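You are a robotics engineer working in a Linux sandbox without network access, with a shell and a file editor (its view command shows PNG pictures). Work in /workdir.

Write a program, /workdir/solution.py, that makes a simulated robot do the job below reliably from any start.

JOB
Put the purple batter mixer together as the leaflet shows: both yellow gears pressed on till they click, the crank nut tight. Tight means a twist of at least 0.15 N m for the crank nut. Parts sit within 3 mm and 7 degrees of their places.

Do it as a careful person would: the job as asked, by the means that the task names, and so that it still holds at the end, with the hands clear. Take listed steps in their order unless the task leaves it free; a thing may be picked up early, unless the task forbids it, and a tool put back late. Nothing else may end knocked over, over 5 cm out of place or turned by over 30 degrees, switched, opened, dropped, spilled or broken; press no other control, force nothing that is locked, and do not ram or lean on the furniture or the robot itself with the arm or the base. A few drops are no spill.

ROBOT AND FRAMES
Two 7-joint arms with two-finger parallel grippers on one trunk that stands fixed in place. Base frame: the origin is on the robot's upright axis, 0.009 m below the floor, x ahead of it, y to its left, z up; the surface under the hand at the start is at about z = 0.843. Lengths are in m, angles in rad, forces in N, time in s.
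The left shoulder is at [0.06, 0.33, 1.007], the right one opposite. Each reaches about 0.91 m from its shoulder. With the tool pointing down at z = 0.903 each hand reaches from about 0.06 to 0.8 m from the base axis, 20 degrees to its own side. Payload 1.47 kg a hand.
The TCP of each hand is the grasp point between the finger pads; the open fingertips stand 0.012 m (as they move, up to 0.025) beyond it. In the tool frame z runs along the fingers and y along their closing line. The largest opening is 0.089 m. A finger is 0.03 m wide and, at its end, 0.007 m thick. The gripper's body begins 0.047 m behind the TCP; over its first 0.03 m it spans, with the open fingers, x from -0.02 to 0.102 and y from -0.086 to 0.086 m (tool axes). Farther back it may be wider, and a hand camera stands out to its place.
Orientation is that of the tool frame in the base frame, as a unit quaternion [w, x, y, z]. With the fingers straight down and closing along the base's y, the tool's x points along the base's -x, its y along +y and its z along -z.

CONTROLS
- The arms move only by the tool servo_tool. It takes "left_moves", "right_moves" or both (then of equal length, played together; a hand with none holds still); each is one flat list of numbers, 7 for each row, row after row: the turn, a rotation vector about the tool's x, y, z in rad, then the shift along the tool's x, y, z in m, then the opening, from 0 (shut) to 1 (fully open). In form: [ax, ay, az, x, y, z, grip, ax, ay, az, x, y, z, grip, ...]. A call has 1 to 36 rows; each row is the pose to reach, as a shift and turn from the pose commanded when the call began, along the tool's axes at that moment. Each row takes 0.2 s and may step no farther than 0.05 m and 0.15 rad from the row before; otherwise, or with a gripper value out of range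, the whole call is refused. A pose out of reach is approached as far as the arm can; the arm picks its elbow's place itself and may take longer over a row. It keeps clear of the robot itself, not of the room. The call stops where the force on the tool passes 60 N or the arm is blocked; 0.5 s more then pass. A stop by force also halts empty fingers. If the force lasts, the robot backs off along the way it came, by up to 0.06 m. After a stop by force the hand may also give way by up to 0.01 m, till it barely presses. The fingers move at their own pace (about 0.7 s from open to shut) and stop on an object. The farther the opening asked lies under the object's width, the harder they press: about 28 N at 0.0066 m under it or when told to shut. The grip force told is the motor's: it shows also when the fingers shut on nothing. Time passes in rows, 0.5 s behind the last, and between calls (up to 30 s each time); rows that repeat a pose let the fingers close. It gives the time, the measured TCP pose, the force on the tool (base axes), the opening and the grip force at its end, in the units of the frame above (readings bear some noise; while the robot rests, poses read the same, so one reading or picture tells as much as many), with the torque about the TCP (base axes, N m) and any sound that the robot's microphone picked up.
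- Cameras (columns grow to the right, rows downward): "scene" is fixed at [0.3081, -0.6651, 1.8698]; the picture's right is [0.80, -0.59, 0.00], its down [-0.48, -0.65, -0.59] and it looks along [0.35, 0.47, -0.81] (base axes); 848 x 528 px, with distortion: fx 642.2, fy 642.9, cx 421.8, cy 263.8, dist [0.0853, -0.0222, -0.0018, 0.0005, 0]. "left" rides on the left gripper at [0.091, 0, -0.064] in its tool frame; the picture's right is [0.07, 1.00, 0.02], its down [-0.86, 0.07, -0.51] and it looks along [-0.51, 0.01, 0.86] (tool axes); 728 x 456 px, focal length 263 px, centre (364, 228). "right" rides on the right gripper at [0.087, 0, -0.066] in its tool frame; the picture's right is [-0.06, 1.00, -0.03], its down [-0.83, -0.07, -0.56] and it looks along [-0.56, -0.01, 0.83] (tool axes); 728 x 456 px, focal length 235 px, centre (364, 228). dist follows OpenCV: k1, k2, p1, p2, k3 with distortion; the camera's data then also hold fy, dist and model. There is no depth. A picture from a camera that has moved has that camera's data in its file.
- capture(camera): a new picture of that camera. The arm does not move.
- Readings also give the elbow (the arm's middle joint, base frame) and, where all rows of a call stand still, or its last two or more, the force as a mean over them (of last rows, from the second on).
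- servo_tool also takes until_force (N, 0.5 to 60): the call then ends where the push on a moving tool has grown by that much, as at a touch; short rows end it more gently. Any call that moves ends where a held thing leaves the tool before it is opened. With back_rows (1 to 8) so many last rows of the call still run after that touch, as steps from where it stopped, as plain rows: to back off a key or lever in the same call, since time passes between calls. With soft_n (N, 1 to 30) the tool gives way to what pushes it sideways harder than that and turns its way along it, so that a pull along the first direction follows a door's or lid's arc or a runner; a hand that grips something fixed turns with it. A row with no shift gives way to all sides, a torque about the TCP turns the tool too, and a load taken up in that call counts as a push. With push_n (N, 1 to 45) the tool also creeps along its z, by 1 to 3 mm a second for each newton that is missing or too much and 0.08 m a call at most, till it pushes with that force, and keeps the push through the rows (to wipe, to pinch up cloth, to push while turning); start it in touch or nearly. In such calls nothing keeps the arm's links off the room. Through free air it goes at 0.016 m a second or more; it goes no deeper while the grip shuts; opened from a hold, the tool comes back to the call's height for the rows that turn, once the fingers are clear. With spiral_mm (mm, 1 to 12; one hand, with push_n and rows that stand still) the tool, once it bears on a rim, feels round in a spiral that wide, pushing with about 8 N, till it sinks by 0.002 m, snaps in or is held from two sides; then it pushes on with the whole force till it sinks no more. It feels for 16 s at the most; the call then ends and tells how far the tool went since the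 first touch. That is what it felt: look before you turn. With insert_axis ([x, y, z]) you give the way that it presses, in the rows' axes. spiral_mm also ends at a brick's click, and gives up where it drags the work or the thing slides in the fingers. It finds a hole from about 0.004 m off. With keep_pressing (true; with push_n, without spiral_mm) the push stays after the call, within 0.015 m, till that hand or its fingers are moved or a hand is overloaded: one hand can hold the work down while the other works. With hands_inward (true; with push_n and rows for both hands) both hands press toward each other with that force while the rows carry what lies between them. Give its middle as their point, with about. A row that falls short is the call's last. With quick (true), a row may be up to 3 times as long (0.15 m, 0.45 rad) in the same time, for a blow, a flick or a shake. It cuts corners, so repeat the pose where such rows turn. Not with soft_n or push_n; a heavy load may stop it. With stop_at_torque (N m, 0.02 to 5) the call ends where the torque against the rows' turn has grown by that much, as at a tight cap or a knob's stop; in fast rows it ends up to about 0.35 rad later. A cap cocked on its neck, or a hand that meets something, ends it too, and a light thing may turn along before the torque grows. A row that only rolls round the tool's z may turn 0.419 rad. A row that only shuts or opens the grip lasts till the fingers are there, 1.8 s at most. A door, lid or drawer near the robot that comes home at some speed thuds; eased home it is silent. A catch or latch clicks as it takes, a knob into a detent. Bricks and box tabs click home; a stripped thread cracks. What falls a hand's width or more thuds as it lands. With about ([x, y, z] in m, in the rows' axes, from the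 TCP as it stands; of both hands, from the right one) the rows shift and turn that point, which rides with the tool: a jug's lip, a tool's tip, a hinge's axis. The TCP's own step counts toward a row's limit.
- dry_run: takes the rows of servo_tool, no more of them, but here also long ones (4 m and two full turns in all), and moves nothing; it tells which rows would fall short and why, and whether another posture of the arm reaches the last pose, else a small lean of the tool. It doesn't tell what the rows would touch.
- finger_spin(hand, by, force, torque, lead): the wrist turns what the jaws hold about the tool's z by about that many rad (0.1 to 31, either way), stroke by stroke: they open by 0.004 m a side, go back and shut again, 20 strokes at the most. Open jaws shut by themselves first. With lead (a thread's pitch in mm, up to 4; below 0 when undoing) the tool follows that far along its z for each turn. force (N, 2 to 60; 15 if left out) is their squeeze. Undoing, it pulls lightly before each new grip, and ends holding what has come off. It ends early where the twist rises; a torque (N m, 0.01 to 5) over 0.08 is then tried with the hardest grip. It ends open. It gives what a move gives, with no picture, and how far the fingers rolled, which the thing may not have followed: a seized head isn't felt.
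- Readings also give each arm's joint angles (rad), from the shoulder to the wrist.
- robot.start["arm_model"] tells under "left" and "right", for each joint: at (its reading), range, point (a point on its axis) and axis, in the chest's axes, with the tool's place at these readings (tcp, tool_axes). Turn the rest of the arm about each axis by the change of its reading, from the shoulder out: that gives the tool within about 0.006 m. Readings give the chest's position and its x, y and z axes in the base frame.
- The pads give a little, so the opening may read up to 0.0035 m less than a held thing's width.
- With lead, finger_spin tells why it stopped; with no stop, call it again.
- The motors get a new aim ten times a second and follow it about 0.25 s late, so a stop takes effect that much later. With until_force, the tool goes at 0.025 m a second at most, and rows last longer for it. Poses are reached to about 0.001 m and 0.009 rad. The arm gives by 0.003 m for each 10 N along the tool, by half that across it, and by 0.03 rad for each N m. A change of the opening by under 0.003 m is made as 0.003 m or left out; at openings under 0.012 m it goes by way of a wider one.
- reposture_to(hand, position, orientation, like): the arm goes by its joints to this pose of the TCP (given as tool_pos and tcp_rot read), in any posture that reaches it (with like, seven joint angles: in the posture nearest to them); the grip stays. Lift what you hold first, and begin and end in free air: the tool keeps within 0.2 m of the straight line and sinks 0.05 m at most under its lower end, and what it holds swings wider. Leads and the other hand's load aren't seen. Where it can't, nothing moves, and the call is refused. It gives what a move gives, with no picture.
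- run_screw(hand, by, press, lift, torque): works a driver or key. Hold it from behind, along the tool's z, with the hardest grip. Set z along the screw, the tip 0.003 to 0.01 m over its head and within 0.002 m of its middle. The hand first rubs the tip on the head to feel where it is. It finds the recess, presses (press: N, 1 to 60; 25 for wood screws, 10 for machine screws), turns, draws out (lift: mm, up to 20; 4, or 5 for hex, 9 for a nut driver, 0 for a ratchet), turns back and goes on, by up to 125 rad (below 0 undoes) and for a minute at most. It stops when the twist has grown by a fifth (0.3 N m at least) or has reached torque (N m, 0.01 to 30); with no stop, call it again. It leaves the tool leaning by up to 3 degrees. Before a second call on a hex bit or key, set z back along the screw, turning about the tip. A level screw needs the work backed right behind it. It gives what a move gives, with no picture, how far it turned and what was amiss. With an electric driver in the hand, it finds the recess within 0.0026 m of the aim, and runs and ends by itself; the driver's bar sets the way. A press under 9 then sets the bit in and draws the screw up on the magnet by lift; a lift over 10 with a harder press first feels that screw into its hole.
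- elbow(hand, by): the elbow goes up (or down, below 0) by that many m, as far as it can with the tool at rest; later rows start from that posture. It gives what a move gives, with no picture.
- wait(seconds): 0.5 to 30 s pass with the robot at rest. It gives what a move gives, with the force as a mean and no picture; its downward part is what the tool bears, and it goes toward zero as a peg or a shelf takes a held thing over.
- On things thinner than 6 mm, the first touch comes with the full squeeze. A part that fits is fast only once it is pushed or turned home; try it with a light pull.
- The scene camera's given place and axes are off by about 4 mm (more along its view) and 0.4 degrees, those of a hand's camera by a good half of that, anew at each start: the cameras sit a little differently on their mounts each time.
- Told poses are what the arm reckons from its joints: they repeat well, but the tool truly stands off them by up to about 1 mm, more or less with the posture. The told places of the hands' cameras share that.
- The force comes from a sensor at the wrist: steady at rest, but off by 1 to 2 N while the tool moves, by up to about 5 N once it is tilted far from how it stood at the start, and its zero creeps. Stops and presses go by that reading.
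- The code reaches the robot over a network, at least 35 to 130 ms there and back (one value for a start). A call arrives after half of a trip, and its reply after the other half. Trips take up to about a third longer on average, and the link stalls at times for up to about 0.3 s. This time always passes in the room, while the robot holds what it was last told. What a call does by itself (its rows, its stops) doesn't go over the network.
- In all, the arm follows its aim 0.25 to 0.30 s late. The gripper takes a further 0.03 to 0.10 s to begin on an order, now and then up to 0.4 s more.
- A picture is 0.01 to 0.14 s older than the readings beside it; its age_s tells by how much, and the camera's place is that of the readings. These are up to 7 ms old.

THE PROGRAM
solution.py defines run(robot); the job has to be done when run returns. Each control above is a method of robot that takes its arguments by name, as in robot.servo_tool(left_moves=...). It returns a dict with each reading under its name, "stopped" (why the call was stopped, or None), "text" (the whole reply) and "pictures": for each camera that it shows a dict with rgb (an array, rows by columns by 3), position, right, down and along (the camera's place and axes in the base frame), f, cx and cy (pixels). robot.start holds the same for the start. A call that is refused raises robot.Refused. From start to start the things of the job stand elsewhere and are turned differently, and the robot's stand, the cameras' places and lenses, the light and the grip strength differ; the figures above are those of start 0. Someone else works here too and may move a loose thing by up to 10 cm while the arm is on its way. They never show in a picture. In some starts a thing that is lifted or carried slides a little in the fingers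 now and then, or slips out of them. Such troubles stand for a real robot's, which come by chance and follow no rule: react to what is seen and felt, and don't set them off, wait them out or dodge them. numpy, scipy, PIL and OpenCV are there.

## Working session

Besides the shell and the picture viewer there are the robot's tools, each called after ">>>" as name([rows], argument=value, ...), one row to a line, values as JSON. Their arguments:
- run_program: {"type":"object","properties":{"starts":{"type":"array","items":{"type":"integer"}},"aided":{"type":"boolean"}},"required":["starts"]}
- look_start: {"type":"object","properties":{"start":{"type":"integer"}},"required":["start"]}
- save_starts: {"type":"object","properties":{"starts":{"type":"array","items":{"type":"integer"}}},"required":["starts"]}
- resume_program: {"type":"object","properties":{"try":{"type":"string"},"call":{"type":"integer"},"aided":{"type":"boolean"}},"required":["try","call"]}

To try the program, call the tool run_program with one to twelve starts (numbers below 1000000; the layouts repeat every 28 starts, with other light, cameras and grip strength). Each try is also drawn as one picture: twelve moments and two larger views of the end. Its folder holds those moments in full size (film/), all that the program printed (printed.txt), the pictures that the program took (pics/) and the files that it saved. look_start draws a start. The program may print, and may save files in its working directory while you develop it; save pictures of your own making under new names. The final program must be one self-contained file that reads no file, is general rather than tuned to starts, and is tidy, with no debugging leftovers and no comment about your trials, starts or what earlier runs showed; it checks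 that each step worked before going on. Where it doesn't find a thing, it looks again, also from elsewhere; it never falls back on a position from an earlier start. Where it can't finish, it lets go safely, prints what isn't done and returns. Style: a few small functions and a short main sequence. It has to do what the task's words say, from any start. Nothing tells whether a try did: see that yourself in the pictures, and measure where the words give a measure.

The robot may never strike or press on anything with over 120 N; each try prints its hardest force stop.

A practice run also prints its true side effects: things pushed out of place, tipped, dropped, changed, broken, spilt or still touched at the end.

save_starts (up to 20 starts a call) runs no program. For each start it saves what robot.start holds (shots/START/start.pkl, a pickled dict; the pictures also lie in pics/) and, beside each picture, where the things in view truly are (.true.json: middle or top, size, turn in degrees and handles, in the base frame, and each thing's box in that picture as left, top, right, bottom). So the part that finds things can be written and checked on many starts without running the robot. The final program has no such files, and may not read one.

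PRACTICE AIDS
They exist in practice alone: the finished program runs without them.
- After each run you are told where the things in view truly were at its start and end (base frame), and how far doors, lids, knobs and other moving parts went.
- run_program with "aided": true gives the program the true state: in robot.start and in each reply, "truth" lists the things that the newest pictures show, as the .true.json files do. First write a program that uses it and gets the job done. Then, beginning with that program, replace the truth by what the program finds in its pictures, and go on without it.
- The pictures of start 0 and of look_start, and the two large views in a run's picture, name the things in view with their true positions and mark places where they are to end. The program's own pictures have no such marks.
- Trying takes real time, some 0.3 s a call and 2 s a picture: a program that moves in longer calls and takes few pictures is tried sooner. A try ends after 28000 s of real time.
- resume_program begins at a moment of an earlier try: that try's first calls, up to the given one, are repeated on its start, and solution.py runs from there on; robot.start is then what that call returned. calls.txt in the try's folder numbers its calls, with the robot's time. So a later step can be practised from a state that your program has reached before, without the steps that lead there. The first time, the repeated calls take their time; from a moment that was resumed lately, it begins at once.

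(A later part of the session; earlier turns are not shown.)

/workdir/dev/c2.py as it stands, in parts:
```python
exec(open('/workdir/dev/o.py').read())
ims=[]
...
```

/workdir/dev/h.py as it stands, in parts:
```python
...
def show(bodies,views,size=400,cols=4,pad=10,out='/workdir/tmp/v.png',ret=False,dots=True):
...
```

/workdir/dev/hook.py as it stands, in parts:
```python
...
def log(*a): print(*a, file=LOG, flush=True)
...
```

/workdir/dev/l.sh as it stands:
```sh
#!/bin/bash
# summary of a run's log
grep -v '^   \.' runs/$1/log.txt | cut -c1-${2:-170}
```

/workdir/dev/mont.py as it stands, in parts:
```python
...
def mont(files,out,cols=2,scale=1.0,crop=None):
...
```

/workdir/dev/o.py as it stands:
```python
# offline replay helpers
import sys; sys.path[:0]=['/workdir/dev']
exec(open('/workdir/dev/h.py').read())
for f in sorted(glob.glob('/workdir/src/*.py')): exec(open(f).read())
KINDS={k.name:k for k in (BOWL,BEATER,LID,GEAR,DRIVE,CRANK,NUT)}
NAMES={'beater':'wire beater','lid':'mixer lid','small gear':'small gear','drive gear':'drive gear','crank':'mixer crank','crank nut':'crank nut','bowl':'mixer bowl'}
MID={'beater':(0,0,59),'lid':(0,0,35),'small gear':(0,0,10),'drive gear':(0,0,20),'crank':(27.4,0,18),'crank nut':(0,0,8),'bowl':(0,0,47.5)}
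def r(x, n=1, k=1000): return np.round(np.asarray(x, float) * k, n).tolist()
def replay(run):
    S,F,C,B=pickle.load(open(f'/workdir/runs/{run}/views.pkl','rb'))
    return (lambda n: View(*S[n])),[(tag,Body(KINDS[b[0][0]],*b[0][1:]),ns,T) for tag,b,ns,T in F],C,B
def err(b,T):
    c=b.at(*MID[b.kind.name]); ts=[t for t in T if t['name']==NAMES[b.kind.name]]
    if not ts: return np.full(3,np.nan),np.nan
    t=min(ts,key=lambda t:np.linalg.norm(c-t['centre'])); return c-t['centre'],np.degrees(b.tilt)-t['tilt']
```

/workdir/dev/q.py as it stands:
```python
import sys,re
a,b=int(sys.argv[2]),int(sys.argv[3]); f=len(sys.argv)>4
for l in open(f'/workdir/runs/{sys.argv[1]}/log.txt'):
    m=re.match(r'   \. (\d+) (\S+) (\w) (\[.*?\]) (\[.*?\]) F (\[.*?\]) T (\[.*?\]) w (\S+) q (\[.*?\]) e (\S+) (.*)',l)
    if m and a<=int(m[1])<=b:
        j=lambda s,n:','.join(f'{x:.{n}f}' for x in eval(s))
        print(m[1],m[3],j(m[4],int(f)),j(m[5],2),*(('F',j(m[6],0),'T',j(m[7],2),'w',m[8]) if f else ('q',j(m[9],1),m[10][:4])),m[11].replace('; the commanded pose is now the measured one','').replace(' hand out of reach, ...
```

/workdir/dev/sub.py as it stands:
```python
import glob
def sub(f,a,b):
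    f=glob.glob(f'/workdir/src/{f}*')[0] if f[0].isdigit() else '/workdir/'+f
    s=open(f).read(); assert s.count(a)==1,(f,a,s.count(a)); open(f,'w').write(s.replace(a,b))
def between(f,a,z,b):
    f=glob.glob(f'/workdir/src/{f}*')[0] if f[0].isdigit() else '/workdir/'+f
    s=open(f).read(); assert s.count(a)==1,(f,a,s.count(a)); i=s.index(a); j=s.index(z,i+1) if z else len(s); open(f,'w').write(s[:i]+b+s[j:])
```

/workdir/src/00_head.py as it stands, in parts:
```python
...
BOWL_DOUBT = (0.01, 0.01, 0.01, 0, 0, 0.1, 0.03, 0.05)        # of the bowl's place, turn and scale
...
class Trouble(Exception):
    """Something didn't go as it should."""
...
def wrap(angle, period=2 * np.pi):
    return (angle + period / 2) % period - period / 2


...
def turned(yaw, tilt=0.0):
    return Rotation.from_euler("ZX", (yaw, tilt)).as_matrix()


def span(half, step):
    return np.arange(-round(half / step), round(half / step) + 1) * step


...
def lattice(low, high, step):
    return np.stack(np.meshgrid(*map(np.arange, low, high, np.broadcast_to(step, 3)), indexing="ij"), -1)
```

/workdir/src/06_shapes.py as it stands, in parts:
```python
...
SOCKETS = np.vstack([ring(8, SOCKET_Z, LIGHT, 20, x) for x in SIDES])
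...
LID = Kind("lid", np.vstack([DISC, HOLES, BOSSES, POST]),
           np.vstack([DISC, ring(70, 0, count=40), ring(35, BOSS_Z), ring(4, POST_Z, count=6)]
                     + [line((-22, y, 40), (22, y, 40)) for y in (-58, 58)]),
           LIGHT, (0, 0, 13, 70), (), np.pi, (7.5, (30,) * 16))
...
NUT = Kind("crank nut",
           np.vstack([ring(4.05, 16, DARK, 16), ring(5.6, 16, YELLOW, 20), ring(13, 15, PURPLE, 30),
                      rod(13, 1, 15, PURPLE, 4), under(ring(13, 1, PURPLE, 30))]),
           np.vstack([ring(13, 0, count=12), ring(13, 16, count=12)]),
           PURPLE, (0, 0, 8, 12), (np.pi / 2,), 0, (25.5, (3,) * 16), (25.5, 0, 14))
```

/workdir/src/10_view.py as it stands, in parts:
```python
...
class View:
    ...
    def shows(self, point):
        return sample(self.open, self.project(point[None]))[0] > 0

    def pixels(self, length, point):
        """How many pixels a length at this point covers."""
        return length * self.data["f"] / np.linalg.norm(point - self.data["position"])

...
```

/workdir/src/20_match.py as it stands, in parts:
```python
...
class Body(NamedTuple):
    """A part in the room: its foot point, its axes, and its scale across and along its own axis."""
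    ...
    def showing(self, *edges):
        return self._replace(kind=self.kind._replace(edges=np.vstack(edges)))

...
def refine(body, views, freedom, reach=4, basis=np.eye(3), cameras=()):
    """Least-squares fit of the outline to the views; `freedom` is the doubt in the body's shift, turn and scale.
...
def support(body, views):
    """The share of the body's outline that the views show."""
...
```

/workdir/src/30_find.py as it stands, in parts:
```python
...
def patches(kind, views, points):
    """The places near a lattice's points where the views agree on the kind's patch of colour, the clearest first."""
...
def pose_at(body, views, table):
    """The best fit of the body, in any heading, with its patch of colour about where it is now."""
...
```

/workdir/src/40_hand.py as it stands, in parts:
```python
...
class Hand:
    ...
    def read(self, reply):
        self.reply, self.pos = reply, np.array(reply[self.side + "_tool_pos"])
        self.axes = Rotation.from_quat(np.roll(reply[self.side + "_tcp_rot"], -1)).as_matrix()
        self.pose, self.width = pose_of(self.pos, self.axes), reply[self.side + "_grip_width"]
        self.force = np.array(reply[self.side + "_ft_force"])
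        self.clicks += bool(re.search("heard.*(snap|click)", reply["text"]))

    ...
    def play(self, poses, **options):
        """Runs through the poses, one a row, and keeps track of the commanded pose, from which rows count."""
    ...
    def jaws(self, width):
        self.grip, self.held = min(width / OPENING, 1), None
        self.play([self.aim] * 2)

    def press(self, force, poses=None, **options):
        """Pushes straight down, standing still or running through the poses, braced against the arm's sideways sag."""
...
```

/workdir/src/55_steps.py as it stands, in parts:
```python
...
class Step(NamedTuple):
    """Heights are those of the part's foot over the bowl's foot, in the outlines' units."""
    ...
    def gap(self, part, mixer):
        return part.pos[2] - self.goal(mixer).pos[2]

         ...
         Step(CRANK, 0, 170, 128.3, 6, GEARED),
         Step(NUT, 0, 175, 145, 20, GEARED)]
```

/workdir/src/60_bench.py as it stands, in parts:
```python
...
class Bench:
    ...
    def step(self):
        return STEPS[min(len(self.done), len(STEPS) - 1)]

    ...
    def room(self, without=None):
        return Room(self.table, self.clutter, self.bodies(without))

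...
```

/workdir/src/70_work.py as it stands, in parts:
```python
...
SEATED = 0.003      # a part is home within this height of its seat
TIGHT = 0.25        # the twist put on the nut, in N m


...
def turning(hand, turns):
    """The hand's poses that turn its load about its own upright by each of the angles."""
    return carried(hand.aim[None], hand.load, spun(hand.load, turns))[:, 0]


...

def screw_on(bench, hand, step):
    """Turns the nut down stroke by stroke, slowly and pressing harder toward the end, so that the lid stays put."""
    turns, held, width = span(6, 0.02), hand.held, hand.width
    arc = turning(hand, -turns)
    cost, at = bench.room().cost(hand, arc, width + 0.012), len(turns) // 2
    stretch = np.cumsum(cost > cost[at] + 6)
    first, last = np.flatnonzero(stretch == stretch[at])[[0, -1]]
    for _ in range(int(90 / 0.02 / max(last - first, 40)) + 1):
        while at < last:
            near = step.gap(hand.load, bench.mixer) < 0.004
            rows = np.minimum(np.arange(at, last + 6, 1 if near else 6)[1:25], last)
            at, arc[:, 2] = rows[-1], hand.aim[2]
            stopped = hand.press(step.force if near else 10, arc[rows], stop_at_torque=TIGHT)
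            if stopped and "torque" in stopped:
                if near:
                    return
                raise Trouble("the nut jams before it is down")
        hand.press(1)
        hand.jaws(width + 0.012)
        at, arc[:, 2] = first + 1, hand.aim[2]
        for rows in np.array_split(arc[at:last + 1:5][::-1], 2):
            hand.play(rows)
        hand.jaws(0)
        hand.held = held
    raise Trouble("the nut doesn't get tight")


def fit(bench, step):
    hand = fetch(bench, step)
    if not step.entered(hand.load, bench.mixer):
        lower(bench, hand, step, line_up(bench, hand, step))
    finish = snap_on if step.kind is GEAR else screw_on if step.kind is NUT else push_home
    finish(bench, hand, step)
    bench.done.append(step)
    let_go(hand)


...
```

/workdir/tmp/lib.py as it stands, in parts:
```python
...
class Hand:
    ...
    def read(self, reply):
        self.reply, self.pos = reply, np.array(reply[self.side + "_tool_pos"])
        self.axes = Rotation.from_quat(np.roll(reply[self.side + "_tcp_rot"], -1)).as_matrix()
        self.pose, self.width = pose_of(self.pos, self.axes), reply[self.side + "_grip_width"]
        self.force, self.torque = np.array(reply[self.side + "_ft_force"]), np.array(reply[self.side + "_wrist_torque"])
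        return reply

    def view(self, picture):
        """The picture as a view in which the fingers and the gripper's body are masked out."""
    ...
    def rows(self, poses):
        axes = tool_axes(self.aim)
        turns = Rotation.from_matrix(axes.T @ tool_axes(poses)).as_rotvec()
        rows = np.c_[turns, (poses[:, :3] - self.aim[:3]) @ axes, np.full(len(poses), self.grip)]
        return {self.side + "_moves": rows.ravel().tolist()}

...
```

View /workdir/runs/021_start8/film.png

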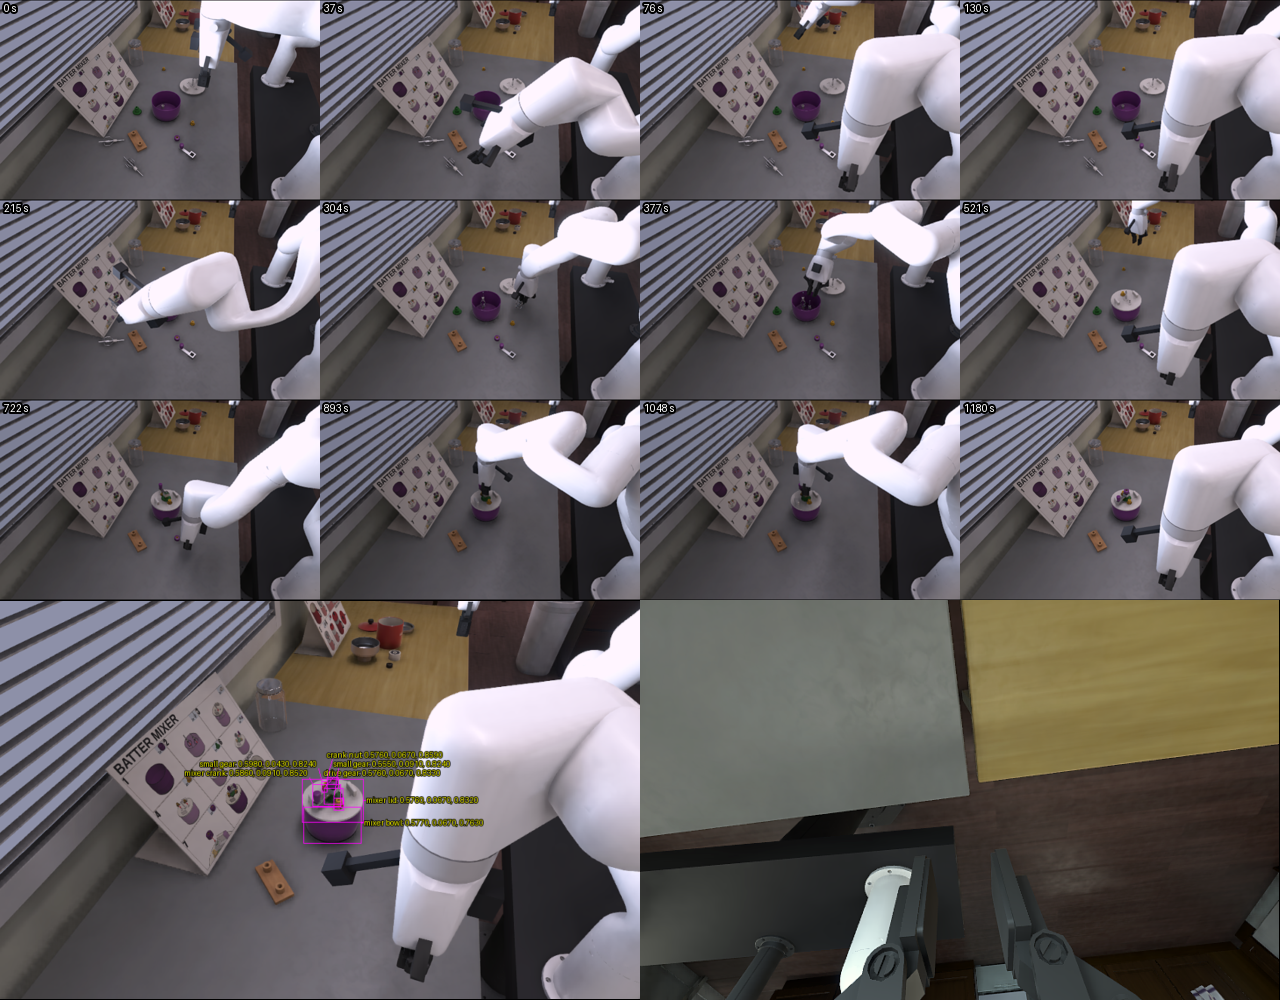

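```bash
cd /workdir && for s in 10 0; do bash dev/l.sh 021_start$s | grep -E '^(plan|lower|push|snap|screw|TROUBLE|REF)' | cut -c1-100 | awk '{printf "%s | ", $0} END {print ""}' | sed 's/, /,/g'; done; cat > dev/n.py <<'E'
import sys,re,numpy as np
L=open(f'/workdir/runs/{sys.argv[1]}/log.txt').read().split('\n')
i=max(k for k,l in enumerate(L) if l.startswith('lower')); tot=0; prev=None; rows=[]
for l in L[i-1:]:
    if l.startswith('screw_on'): break
    m=re.match(r'   \. (\d+) (\S+) (\w) (\[.*?\]) (\[.*?\]) F (\[.*?\]) T (\[.*?\]) w (\S+) q (\[.*?\]) e (\S+) (.*)',l)
    if not m: continue
    p,a,F,T=(eval(m[k]) for k in (4,5,6,7)); q=eval(m[9])[6]
    if prev is not None and (F[2]>4 or 'torque' in m[11]): tot+=(prev-a[0]+0.2)%(2*np.pi)-0.2; rows.append(f'{m[1]} tot {tot:.1f} z {p[2]} F {F[0]:.0f},{F[1]:.0f},{F[2]:.0f} Tz {T[2]} w {m[8]} {m[11][:70] if "stopped" in m[11] or "heard" in m[11] else ""}')
    prev=a[0]
n=int(sys.argv[2]) if len(sys.argv)>2 else 8
print('\n'.join(rows[:-4:max(1,len(rows)//n)]+rows[-4:]))
E
python3 dev/n.py 021_start10; python3 dev/n.py 021_start0
```

```text
plan 107 beater 0.8 right [0.48,-0.05,0.87,5.89,0.45,0.0]  | lower 146 [0.0,0.0,-1.5] | push_home 148 [0.2,0.2,-1.5] | plan 150 beater 0.5 left [0.57,0.27,0.87,1.18,0.25,0.0]  | lower 189 [-0.3,-0.2,-2.4] | push_home 191 [-0.1,-0.4,-2.4] | plan 193 lid 5.2 right [0.4,-0.22,0.83,0.0,0.12,0.0]  | lower 234 [0.2,0.6,0.3] | push_home 236 [0.4,0.5,0.9] | plan 238 small gear 11.4 right [0.78,-0.18,0.81,0.39,0.25,0.0]  | lower 273 [0.3,-0.2,1.3] | snap_on 276 [1.0,0.2,-0.1] | plan 278 small gear 6.2 left [0.76,0.22,0.81,5.5,0.25,0.0] [0.51,-0.08,0.82,-0.16,0.25,0.0 | plan 307 small gear 1.6 right [0.5,-0.08,0.81,5.11,0.0,0.0]  | lower 346 [0.3,0.6,1.4] | snap_on 352 [1.4,1.1,0.1] | plan 354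 drive gear 6.6 right [0.49,0.03,0.82,1.94,0.12,0.0]  | lower 390 [0.4,0.2,-0.8] | push_home 392 [0.5,0.3,-0.8] | plan 394 crank 6.7 right [0.62,-0.26,0.8,0.66,0.12,0.0]  | lower 427 [-0.2,-0.2,12.4] | push_home 429 [0.7,0.1,-1.3] | plan 431 crank nut 14.8 left [0.71,0.14,0.8,0.79,0.12,0.0] [0.46,-0.03,0.81,-0.47,0.12,0.0 | plan 460 crank nut 10.6 right [0.47,-0.04,0.8,5.5,0.25,0.0]  | lower 497 [0.2,0.2,7.5] | screw_on 727 [2.0,0.2,-31.1] | 
plan 94 beater 0.3 left [0.67,0.2,0.94,0.79,0.0,0.0]  | lower 128 [0.4,-0.5,-0.8] | push_home 130 [0.1,-0.3,-0.8] | plan 132 beater 0.7 left [0.75,0.28,0.94,0.0,0.25,0.0]  | lower 167 [0.2,-0.2,-0.6] | push_home 169 [-0.0,0.0,0.3] | plan 171 lid 4.6 right [0.76,-0.51,0.9,5.5,0.45,0.0] [0.34,-0.23,0.91,-0.79,0.45,0.0] | plan 199 lid 0.2 right [0.35,-0.23,0.9,0.79,0.0,0.0]  | lower 234 [0.7,-0.1,-0.1] | push_home 236 [-0.1,0.0,0.1] | plan 238 small gear 0.6 right [0.68,-0.18,0.88,4.71,0.0,0.0]  | lower 273 [0.3,0.6,2.1] | snap_on 277 [0.5,0.3,0.8] | plan 279 small gear 2.8 right [0.57,0.13,0.88,0.0,0.0,0.0]  | lower 314 [0.2,-0.1,1.5] | snap_on 318 [0.8,0.5,0.1] | plan 320 drive gear 11.2 right [0.72,-0.08,0.9,0.4,0.25,0.0] [0.39,0.09,0.91,0.4,0.25,-0.0 | plan 346 drive gear 0.7 right [0.39,0.09,0.9,1.97,0.0,0.0]  | lower 378 [0.3,-0.5,2.2] | push_home 380 [0.7,-0.2,2.2] | plan 382 crank 10.9 right [0.77,-0.35,0.88,6.17,0.45,0.0] [0.37,-0.17,0.89,-0.74,0.45,0.0] | plan 406 crank 0.7 right [0.37,-0.17,0.88,5.56,0.0,0.0]  | lower 438 [0.1,-0.3,15.6] | push_home 440 [0.2,-0.3,-0.3] | plan 442 crank nut 1.3 right [0.49,0.1,0.87,0.39,0.0,0.0]  | lower 475 [-0.0,0.2,7.1] | screw_on 566 [1.2,0.2,-5.0] | 
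498 tot 1.6 z 953.5 F -1,-1,10 Tz 0.03 w 28.8 
538 tot 13.0 z 942.5 F -3,-2,20 Tz -0.02 w 28.5 
563 tot 19.9 z 940.3 F 3,6,20 Tz 0.13 w 28.8 
593 tot 26.7 z 940.0 F -4,-6,20 Tz 0.06 w 28.5 
618 tot 33.7 z 938.4 F 2,-3,20 Tz 0.03 w 28.5 
648 tot 40.4 z 932.3 F 2,-1,20 Tz 0.01 w 27.9 
673 tot 47.4 z 927.1 F 1,-2,19 Tz 0.06 w 37.5 
703 tot 54.1 z 919.0 F -0,-0,20 Tz 0.05 w 37.5 
719 tot 59.1 z 917.7 F 2,-2,20 Tz 0.05 w 37.5 
725 tot 59.6 z 915.3 F -0,-2,20 Tz 0.04 w 37.5 
726 tot 60.1 z 915.2 F -0,-1,19 Tz 0.04 w 37.5 
727 tot 60.4 z 915.4 F -0,-1,-0 Tz 0.01 w 37.5 ['stopped in row 17 (right hand): the torque grew by the amount asked;
476 tot 0.8 z 1022.1 F -2,-1,9 Tz -0.01 w 28.3 
498 tot 15.4 z 1017.0 F 1,-2,19 Tz -0.01 w 28.8 
510 tot 18.4 z 1012.2 F 1,1,20 Tz -0.01 w 28.1 
517 tot 21.7 z 1010.8 F 0,-1,21 Tz 0.01 w 28.1 
529 tot 24.7 z 1009.5 F 1,0,21 Tz 0.01 w 28.3 
536 tot 27.7 z 1007.9 F -1,-1,20 Tz 0.0 w 28.3 
548 tot 31.0 z 1009.9 F -0,5,20 Tz 0.06 w 28.1 
560 tot 34.0 z 1010.3 F 2,-6,21 Tz 0.06 w 28.3 
563 tot 35.5 z 1010.2 F -3,-4,21 Tz 0.1 w 28.3 
564 tot 35.9 z 1010.2 F -3,-1,19 Tz 0.1 w 28.3 
565 tot 36.4 z 1010.1 F -3,1,20 Tz 0.15 w 28.3 
566 tot 36.8 z 1010.2 F -0,-1,1 Tz -0.02 w 28.3 ['stopped in row 23 (right hand): the torque grew by the amount asked;
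```

```bash
cd /workdir && python3 dev/q.py 021_start10 497 540 f | cut -c1-90;  python3 dev/q.py 021_start0 495 512 f | cut -c1-90
```

```text
497 r 694.8,-31.5,953.9 0.63,0.25,-0.00 F -0,-1,-1 T 0.25,-0.07,0.02 w 28.8 ["stopped in r
498 r 694.3,-33.7,953.5 -0.93,0.25,0.00 F -1,-1,10 T -0.05,0.10,0.03 w 28.8 
499 r 694.5,-33.7,953.6 -0.93,0.25,-0.00 F -1,-1,1 T 0.05,-0.16,0.00 w 28.8 
500 r 694.4,-33.8,952.1 -0.93,0.25,0.00 F 0,-1,-1 T 0.11,-0.01,0.00 w 40.9 
501 r 694.7,-32.1,952.2 0.41,0.25,-0.01 F -1,-1,-1 T 0.21,-0.11,0.02 w 40.9 
502 r 693.0,-31.5,952.6 1.81,0.25,-0.00 F -0,-1,-1 T 0.23,0.00,-0.02 w 40.9 
503 r 693.1,-31.5,952.4 1.81,0.25,-0.00 F 0,-1,-1 T 0.22,0.02,-0.02 w 28.5 
504 r 694.2,-32.9,952.3 -0.94,0.25,0.01 F -0,0,10 T -0.16,0.18,0.00 w 28.5 
505 r 694.2,-33.8,952.1 -0.94,0.24,0.00 F -0,-1,2 T 0.04,-0.05,-0.01 w 28.5 
506 r 694.2,-33.9,951.4 -0.94,0.24,0.00 F -0,-1,-1 T 0.10,-0.08,0.01 w 40.3 
507 r 695.1,-32.8,951.6 0.41,0.24,-0.00 F -0,-1,-1 T 0.20,-0.06,0.02 w 40.3 
508 r 692.7,-30.9,951.6 1.81,0.25,-0.00 F -0,-1,-1 T 0.23,-0.04,-0.04 w 40.3 
509 r 692.7,-31.0,951.6 1.81,0.25,-0.00 F -1,-2,-1 T 0.26,-0.05,-0.05 w 27.9 
510 r 695.0,-34.3,951.1 -0.94,0.25,0.00 F 0,-1,9 T -0.19,0.09,0.02 w 27.9 
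511 r 694.7,-34.3,951.1 -0.93,0.25,-0.00 F -0,-2,2 T -0.04,-0.13,0.01 w 27.9 
512 r 694.5,-34.2,949.5 -0.93,0.25,-0.00 F -0,-1,-1 T 0.15,-0.05,0.01 w 41.2 
513 r 694.7,-31.4,949.8 0.41,0.25,0.00 F -0,-1,-1 T 0.20,-0.05,0.02 w 41.2 
514 r 693.2,-31.4,949.2 1.80,0.25,-0.00 F -0,-1,-1 T 0.24,-0.04,-0.04 w 41.2 
515 r 693.3,-31.4,949.1 1.81,0.25,-0.00 F -0,-1,-0 T 0.18,-0.04,-0.03 w 28.5 
516 r 694.2,-30.6,949.3 1.33,0.25,-0.01 F -4,-4,22 T 0.12,0.28,-0.01 w 28.5 
517 r 694.9,-31.0,949.0 0.85,0.26,-0.01 F -4,-3,19 T 0.19,0.11,0.03 w 28.5 
518 r 695.2,-31.3,949.0 0.37,0.27,-0.00 F -2,-2,20 T 0.16,0.00,0.04 w 28.5 
519 r 695.2,-31.7,949.1 -0.11,0.27,0.01 F -1,-1,20 T -0.03,-0.14,0.03 w 28.5 
520 r 694.8,-32.4,948.6 -0.60,0.26,0.02 F 2,1,19 T 0.00,0.05,0.02 w 28.5 
521 r 693.9,-33.3,948.5 -0.94,0.26,0.02 F -1,-0,21 T 0.08,0.08,0.03 w 28.5 
522 r 695.6,-32.8,949.1 -0.94,0.25,0.01 F -2,-1,2 T 0.31,-0.32,0.03 w 28.5 
523 r 694.4,-34.3,946.3 -0.93,0.25,-0.01 F -0,-1,-1 T 0.12,-0.04,0.00 w 40.3 
524 r 694.6,-32.5,946.9 0.41,0.24,-0.00 F -0,-2,-1 T 0.23,-0.08,0.02 w 40.3 
525 r 693.2,-31.6,945.9 1.80,0.25,-0.00 F -0,-1,-1 T 0.24,-0.03,-0.04 w 40.3 
526 r 693.1,-31.5,945.9 1.80,0.25,-0.00 F -0,-1,-1 T 0.28,-0.01,-0.03 w 28.8 
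527 r 693.6,-31.8,945.6 1.33,0.26,-0.02 F -2,-1,20 T 0.23,-0.05,-0.01 w 28.8 
528 r 694.5,-31.9,945.6 0.85,0.27,-0.01 F -2,-2,20 T 0.08,-0.13,0.02 w 28.8 
529 r 695.0,-32.2,945.3 0.37,0.28,-0.00 F 0,-1,20 T 0.19,0.02,0.01 w 28.5 
530 r 695.0,-32.7,944.9 -0.11,0.27,0.01 F -0,-1,20 T 0.01,-0.16,0.04 w 28.5 
531 r 694.8,-33.0,944.7 -0.60,0.27,0.02 F 1,-1,20 T 0.06,0.05,0.02 w 28.8 
532 r 694.5,-33.4,944.6 -0.94,0.26,0.02 F 1,1,20 T -0.09,0.01,0.02 w 28.8 
533 r 695.4,-33.3,944.8 -0.94,0.25,0.01 F -0,-1,2 T 0.22,-0.38,0.02 w 28.8 
534 r 694.2,-33.8,942.5 -0.93,0.25,-0.00 F 0,-1,-1 T 0.08,0.01,-0.02 w 40.3 
535 r 695.1,-32.0,943.2 0.41,0.25,0.00 F 0,-1,-0 T 0.20,0.01,0.03 w 40.3 
536 r 693.1,-31.4,942.2 1.81,0.24,0.00 F 0,-1,-1 T 0.18,0.01,-0.03 w 40.3 
537 r 693.1,-31.4,942.6 1.81,0.24,0.00 F -0,-1,-0 T 0.17,-0.02,-0.03 w 28.5 
538 r 692.9,-31.7,942.5 1.33,0.26,-0.01 F -3,-2,20 T 0.05,0.28,-0.02 w 28.5 
539 r 694.4,-30.9,942.4 0.85,0.26,-0.01 F -1,-1,19 T 0.10,0.06,0.02 w 28.5 
540 r 694.8,-31.4,942.3 0.37,0.27,-0.00 F -1,-1,20 T -0.10,0.15,0.04 w 28.5 
495 r 536.6,-93.4,1019.3 -3.13,-0.00,-0.00 F -0,0,0 T -0.02,0.02,-0.02 w 28.8 
496 r 538.2,-93.4,1018.9 0.27,0.01,-0.00 F 3,0,10 T -0.13,0.00,-0.01 w 28.8 
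497 r 537.2,-94.0,1017.8 -0.21,0.02,0.02 F 2,-1,20 T -0.09,0.02,-0.01 w 28.8 
498 r 536.7,-94.5,1017.0 -0.69,0.01,0.02 F 1,-2,19 T -0.08,0.17,-0.01 w 28.8 
499 r 536.5,-94.3,1015.9 -1.17,0.00,0.02 F -1,-3,20 T -0.10,0.11,-0.01 w 28.8 
500 r 536.6,-93.4,1014.4 -1.65,-0.01,0.01 F -2,-2,18 T -0.01,0.19,0.00 w 28.3 
501 r 536.8,-92.7,1013.2 -2.12,-0.02,0.01 F -3,-1,20 T -0.02,0.06,-0.01 w 28.3 
502 r 536.8,-92.6,1013.1 -2.23,-0.02,0.01 F -1,0,21 T -0.01,0.09,0.00 w 28.3 
503 r 537.2,-93.8,1012.9 -2.23,-0.01,-0.00 F 0,2,0 T 0.06,-0.05,-0.02 w 28.3 
504 r 537.2,-93.8,1012.9 -2.23,-0.01,-0.00 F 0,0,0 T -0.01,0.02,-0.02 w 40.1 
505 r 537.4,-92.9,1012.8 0.45,-0.00,0.00 F 0,0,0 T -0.01,0.02,-0.01 w 40.1 
506 r 537.1,-94.1,1013.2 -3.13,-0.00,-0.00 F 0,0,0 T 0.00,0.02,-0.03 w 40.1 
507 r 536.7,-93.2,1013.0 -3.13,-0.00,-0.00 F -0,2,0 T 0.00,0.02,-0.01 w 28.1 
508 r 536.8,-92.9,1012.7 2.67,-0.02,-0.01 F -0,1,19 T -0.14,0.18,-0.02 w 28.1 
509 r 537.3,-92.7,1012.5 2.20,-0.01,-0.02 F -0,1,20 T -0.18,0.29,-0.01 w 28.1 
510 r 537.4,-92.4,1012.2 1.72,0.00,-0.02 F 1,1,20 T -0.14,0.26,-0.01 w 28.1 
511 r 537.5,-92.7,1012.0 1.24,0.01,-0.02 F 2,2,20 T -0.01,0.18,0.00 w 28.1 
512 r 537.8,-92.9,1011.8 0.76,0.02,-0.01 F 0,1,19 T 0.00,0.09,0.00 w 28.1 
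```

```bash
cd /workdir && cat > /tmp/e.py <<'E'
from sub import *
sub('55','Step(NUT, 0, 175, 145, 20,','Step(NUT, 0, 175, 145.8, 22,')
sub('40','''        self.force = np.array(reply[self.side + "_ft_force"])
''','''        self.force, self.torque = np.array(reply[self.side + "_ft_force"]), np.array(reply[self.side + "_wrist_torque"])
''')
sub('70','''TIGHT = 0.25        # the twist put on the nut, in N m
''','''SNUG, TIGHT = 0.12, 0.28        # twists on the nut, in N m: where it has come down, and where it is left
PITCH, NOTCH = 1.25, 0.012      # the thread's pitch in the outlines' units, and the turn from one pose of a stroke to the next
''')
between('70','def screw_on(','def fit(','''def stroke(bench, hand):
    """The poses of the longest free clockwise stroke round the held nut, and where among them the hand is now."""
    arc = turning(hand, -span(6, NOTCH))
    cost, middle = bench.room().cost(hand, arc, hand.width + 0.012), len(arc) // 2
    stretch = np.cumsum(cost > cost[middle] + 6)
    free = np.flatnonzero(stretch == stretch[middle])[1:]
    if len(free) * NOTCH < 0.8:
        raise Trouble("there is no room to turn the nut")
    return arc[free], middle - free[0]


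def reach_back(hand, arc, height):
    """Takes the nut anew at the start of the stroke."""
    held = hand.held
    hand.press(1)
    hand.jaws(hand.width + 0.012)
    arc[:, 2] = height
    for rows in np.array_split(arc[::10][::-1], 2):
        hand.play(rows)
    hand.jaws(0)
    hand.held = held


def screw_on(bench, hand, step):
    """Runs the nut down, slowly toward the end; then tightens it under a push that keeps the mixer from turning."""
    (arc, at), gap = stroke(bench, hand), step.gap(hand.load, bench.mixer)
    seat, idle, snug = hand.pos[2] - gap, hand.torque[2], False
    while gap > -0.006:
        if at > len(arc) - 22:
            reach_back(hand, arc[:at], seat + max(gap, 0))
            at, idle = 0, hand.torque[2]
        pace, force, twist = (1, step.force, TIGHT) if snug else (10 if gap > 0.0015 else 2, 7, SNUG)
        arc[:, 2], before = hand.aim[2], at
        stopped = hand.press(force, arc[at + pace::pace][:30], stop_at_torque=max(twist + idle - hand.torque[2], 0.04))
        at = np.abs(wrap(arc[:, 3] - hand.aim[3])).argmin()
        gap -= (at - before) * NOTCH / (2 * np.pi) * PITCH * bench.mixer.scale[1]
        if snug and "torque" in str(stopped):
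            if gap > SEATED:
                raise Trouble("the nut jams before it is down")
            return
        snug = "torque" in str(stopped) or hand.torque[2] - idle > SNUG
    raise Trouble("the nut doesn't get tight")


''')
E
PYTHONPATH=dev python3 /tmp/e.py; bash dev/l.sh 021_start15 | grep -v 'stock [dcs]' | cut -c1-150 | head -50
```

```text
calibrated bowl at [457.0, -177.0, 900.0] yaw -20 tilt 0 ERR [0.9, -0.7, 0.0] true yaw 160.0 tilt 0 [1.072, 1.017] [[1.5, 0.0, 0.9, -1.6, -1.9, -1.5],
stock beater at [544.0, 163.0, 912.0] yaw -66 tilt 0 ERR [1.1, -1.6, -0.4] true yaw -111.0 tilt 0 0.70
stock beater at [665.0, -162.0, 911.0] yaw -2 tilt 0 ERR [0.1, -1.4, -1.0] true yaw -135.0 tilt 0 0.68
calibrated bowl at [456.0, -176.0, 903.0] yaw -20 tilt 0 ERR [-0.3, 0.3, 2.5] true yaw 160.0 tilt 0 [1.07, 1.019] [[-0.2, 3.2, -1.3, -3.6, -2.9, 2.0],
stock beater at [663.0, -161.0, 913.0] yaw 178 tilt 0 ERR [-1.5, -0.4, 0.8] true yaw -135.0 tilt 0 0.65
stock beater at [542.0, 165.0, 914.0] yaw 115 tilt 0 ERR [-123.1, 325.7, 1.7] true yaw -135.0 tilt 0 0.66
plan 98 beater 0.6 left [0.54, 0.16, 0.95, 5.11, 0.25, 0.0] 
part [25, 26, 27] beater at [542.0, 165.0, 914.0] yaw 114 tilt 0 ERR [-0.9, 0.3, 2.2] true yaw -111.0 tilt 0 moved [0.3, 0.6, 0.5] 0.64
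mixer [28, 29, 30] bowl at [455.0, -176.0, 902.0] yaw -20 tilt 0 ERR [-1.2, 0.4, 2.0] true yaw 160.0 tilt 0 moved 1.1 0.91
held 30 beater at [491.0, -188.0, 1025.0] yaw 144 tilt 0 ERR [-1.4, -0.3, 3.7] true yaw -82.0 tilt 0 slid [-0.2, -0.6, 1.2] [-1.8, 0.8, 6.1] 0.47
lower 131 [0.4, -0.2, 1.9]
push_home 133 [0.2, -0.0, 2.0]
plan 135 beater 1.5 right [0.66, -0.16, 0.95, 5.5, 0.45, 0.0] 
part [31, 32, 33] beater at [664.0, -161.0, 912.0] yaw 179 tilt 0 ERR [-0.5, 0.2, 0.5] true yaw -135.0 tilt 0 moved [1.0, 0.6, -0.4] 0.64
mixer [34, 35, 36] bowl at [456.0, -175.0, 903.0] yaw -21 tilt 0 ERR [-0.2, 0.5, 2.6] true yaw 160.0 tilt 0 moved 1.2 0.92
held 36 beater at [420.0, -163.0, 1054.0] yaw -155 tilt 0 ERR [-0.9, 0.1, 1.1] true yaw -110.0 tilt 0 slid [0.0, -0.6, -0.2] [2.7, -0.2, -5.4] 0.41
lower 174 [0.2, 0.4, -2.0]
push_home 176 [-0.3, 0.2, -2.0]
TROUBLE 178 the lid isn't to be seen
mixer [37, 38, 39, 40, 41, 42, 43, 44, 45, 46, 47, 48] bowl at [456.0, -176.0, 902.0] yaw -20 tilt 0 ERR [-0.2, 0.2, 2.5] true yaw 160.0 tilt 0 moved 
TROUBLE 229 the lid isn't to be seen
mixer [49, 50, 51, 52, 53, 54, 55, 56, 57, 58, 59, 60] bowl at [456.0, -176.0, 903.0] yaw -20 tilt 0 ERR [-0.2, 0.3, 2.5] true yaw 160.0 tilt 0 moved 
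TROUBLE 278 the lid isn't to be seen
mixer [61, 62, 63, 64, 65, 66, 67, 68, 69, 70, 71, 72] bowl at [456.0, -176.0, 903.0] yaw -20 tilt 0 ERR [-0.2, 0.3, 2.5] true yaw 160.0 tilt 0 moved 
stock lid at [667.0, -311.0, 891.0] yaw 150 tilt 0 ERR [-2.6, -0.4, 3.9] true yaw 172.0 tilt 0 0.42
plan 326 lid 0.4 right [0.67, -0.31, 0.91, 5.11, 0.0, 0.0] 
part [73, 74, 75] lid at [670.0, -312.0, 891.0] yaw 150 tilt 0 ERR [-0.0, -1.1, 4.0] true yaw 172.0 tilt 0 moved [2.6, -0.6, 0.1] 0.44
mixer [76, 77, 78] bowl at [456.0, -176.0, 903.0] yaw -20 tilt 0 ERR [0.4, -0.1, 2.8] true yaw 160.0 tilt 0 moved 0.7 0.35
held 78 lid at [455.0, -177.0, 1030.0] yaw -20 tilt 0 ERR [0.1, -0.7, 2.8] true yaw 1.0 tilt 0 slid [0.0, -0.7, 0.4] [0.1, 0.5, 2.7] 0.23
TROUBLE 395 the lid doesn't find its way in
mixer [79, 80, 81, 82, 83, 84, 85, 86, 87, 88, 89, 90] bowl at [456.0, -176.0, 903.0] yaw -20 tilt 0 ERR [-1.2, 0.3, 2.7] true yaw 160.0 tilt 0 moved 
stock lid at [663.0, -153.0, 891.0] yaw -35 tilt 0 ERR [-1.9, -0.3, 3.9] true yaw 145.0 tilt 0 0.64
plan 450 lid 0.3 right [0.66, -0.15, 0.91, 5.5, 0.0, 0.0] 
part [91, 92, 93] lid at [665.0, -154.0, 891.0] yaw -35 tilt 0 ERR [0.3, -1.1, 4.1] true yaw 145.0 tilt 0 moved [2.3, -0.8, 0.2] 0.78
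TROUBLE 483 the mixer isn't to be seen
mixer [97, 98, 99, 100, 101, 102, 103, 104, 105, 106, 107, 108] bowl at [456.0, -176.0, 902.0] yaw -20 tilt 0 ERR [-1.2, 0.2, 2.5] true yaw 160.0 tilt
TROUBLE 534 the lid isn't to be seen
cpu 99.87848700400001
```

View /workdir/runs/021_start15/film.png

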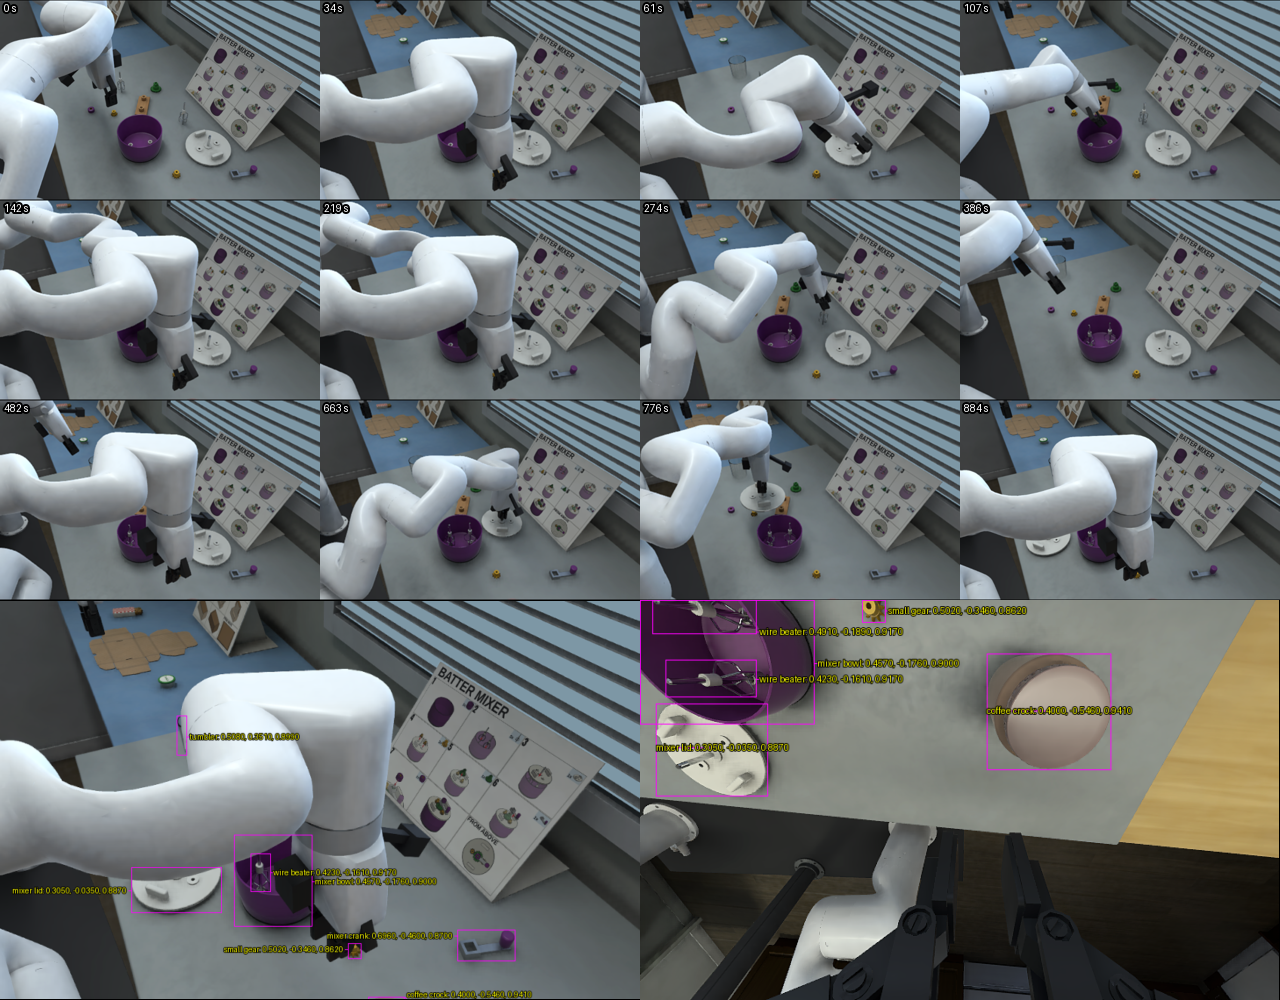

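```bash
cd /workdir && cat > /tmp/d.py <<'E'
exec(open('/workdir/dev/o.py').read())
Vn,F,C,B=replay('021_start15'); V=[Vn(n) for n in range(5,17)]
bowl=[f for f in F if f[0]=='mixer'][0][1]; table=bowl.pos[2]; print(table, bowl.scale, r(V[0].error), r(V[-1].error))
points = lattice((0.22,-.7, table + 0.008), (1.02,.7, table + 0.18), (0.006, 0.006, 0.01))
for k,mark in enumerate(itertools.islice(patches(LID,V,points),4)):
    near=sorted((view for view in V if view.shows(mark)), key=lambda v: -v.pixels(1, mark))[:5]
    body = Body(LID, np.zeros(3), turned(0, 0), bowl.scale); body = body._replace(pos=mark - body.mark)
    b=pose_at(body,near,table); print(r(mark),r(b.mark),np.degrees(b.yaw),support(b,near))
    if k==0: keep=b,near
show([keep[0]],keep[1],250,5,30)
E
python3 /tmp/d.py
```

```text
0.8536001152270772 [0.0011 0.001 ] [-0.2, 3.2, -1.3, -3.6, -2.9, 2.0] [-2.0, 1.5, -1.9, -0.8, 2.1, 0.2]
[637.2, -313.1, 861.6] [638.1, -331.7, 864.9] -145.89052903007683 0.16350629539500927
[563.7, 708.1, 1001.6] [550.1, 723.1, 1005.1] 112.23287742248411 0.1505189917564677
[871.6, -135.0, 891.6] [875.8, -153.3, 891.8] -111.22809933370955 0.16773169579434188
[759.5, -302.5, 981.6] [746.8, -285.8, 983.2] -169.95933680323924 0.1298838744632389
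```

View /workdir/tmp/v.png

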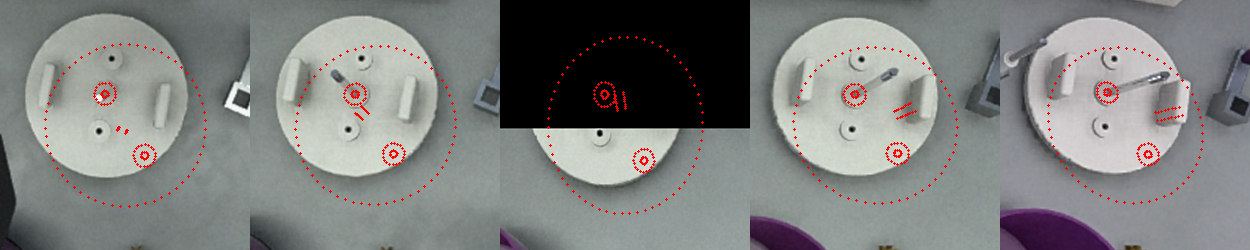

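```bash
cd /workdir && grep -h calibrated runs/021_start*/log.txt runs/020*/log.txt | sed 's/.*ERR//; s/true yaw.*tilt 0//' ; cat > /tmp/d.py <<'E'
exec(open('/workdir/dev/o.py').read())
Vn,F,C,B=replay('021_start15'); V=[Vn(n) for n in range(17,25)]
bowl=[f for f in F if f[0]=='mixer'][0][1]
bowl=refine(bowl,V,BOWL_DOUBT)
a=show([bowl],V[:4],330,4,10,ret=True)+show([bowl.showing(SOCKETS[:20])],V[:4],330,4,10,ret=True)
mont(a,'/workdir/tmp/v.png',4)
E
python3 /tmp/d.py
```

```text
 [0.7, 2.5, -0.4]  [1.075, 0.991] [[1.5, 0.8, 0.9, -4.3, 2.3, 0.9], [-1.5, -2.3, -5.8, -2.7, 3.0, -0.9]]
 [-0.7, 0.4, -0.0]  [1.075, 0.992] [[3.2, 1.5, -0.1, -2.1, 2.9, -0.3], [0.6, -1.3, -6.0, -1.6, 3.1, -0.9]]
 [-3.1, 0.1, -2.2]  [1.069, 1.001] [[0.0, 1.4, 0.4, 1.6, 2.5, -2.1], [0.0, 0.6, 1.7, -1.4, 2.7, -2.5]]
 [0.1, 0.4, 0.3]  [1.067, 1.0] [[0.2, -0.2, -0.7, -1.2, 1.4, 0.8], [-0.5, -1.8, -0.1, -3.8, 2.9, -3.1]]
 [0.9, -0.7, 0.0]  [1.072, 1.017] [[1.5, 0.0, 0.9, -1.6, -1.9, -1.5], [-1.4, 0.8, 0.2, -2.7, 1.0, -0.1]]
 [-0.3, 0.3, 2.5]  [1.07, 1.019] [[-0.2, 3.2, -1.3, -3.6, -2.9, 2.0], [-2.0, 1.5, -1.9, -0.8, 2.1, 0.2]]
 [-1.7, 1.3, 0.4]  [0.919, 0.913] [[-0.7, -1.5, -1.9, 1.3, 0.5, 3.8], [0.7, 1.0, 0.2, 0.5, -8.6, 2.2]]
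 [-0.3, 0.3, -0.1]  [0.92, 0.911] [[0.4, -3.3, -1.7, 1.8, 0.9, 3.6], [4.8, 2.4, 3.7, -6.4, 1.0, 0.6]]
 [-2.8, 0.4, -2.2]  [1.068, 1.003] [[0.2, 0.7, 0.2, 2.9, 3.3, -2.1], [-0.2, 0.7, 2.1, -2.3, 3.1, -2.8]]
 [0.1, 0.3, 0.1]  [1.067, 1.0] [[0.3, -0.8, -0.3, 0.4, 1.3, 0.4], [-0.5, -2.2, 0.4, -3.1, 3.0, -2.6]]
 [-2.0, 1.3, 0.6]  [0.919, 0.913] [[-0.6, -1.3, -2.0, 1.5, 0.8, 4.4], [0.5, 1.3, 0.5, -0.1, -8.3, 3.0]]
 [-0.3, 0.2, -0.5]  [0.92, 0.913] [[0.5, -3.6, -1.2, 2.3, 1.2, 4.0], [4.6, 2.3, 4.0, -6.9, 0.5, 1.6]]
```

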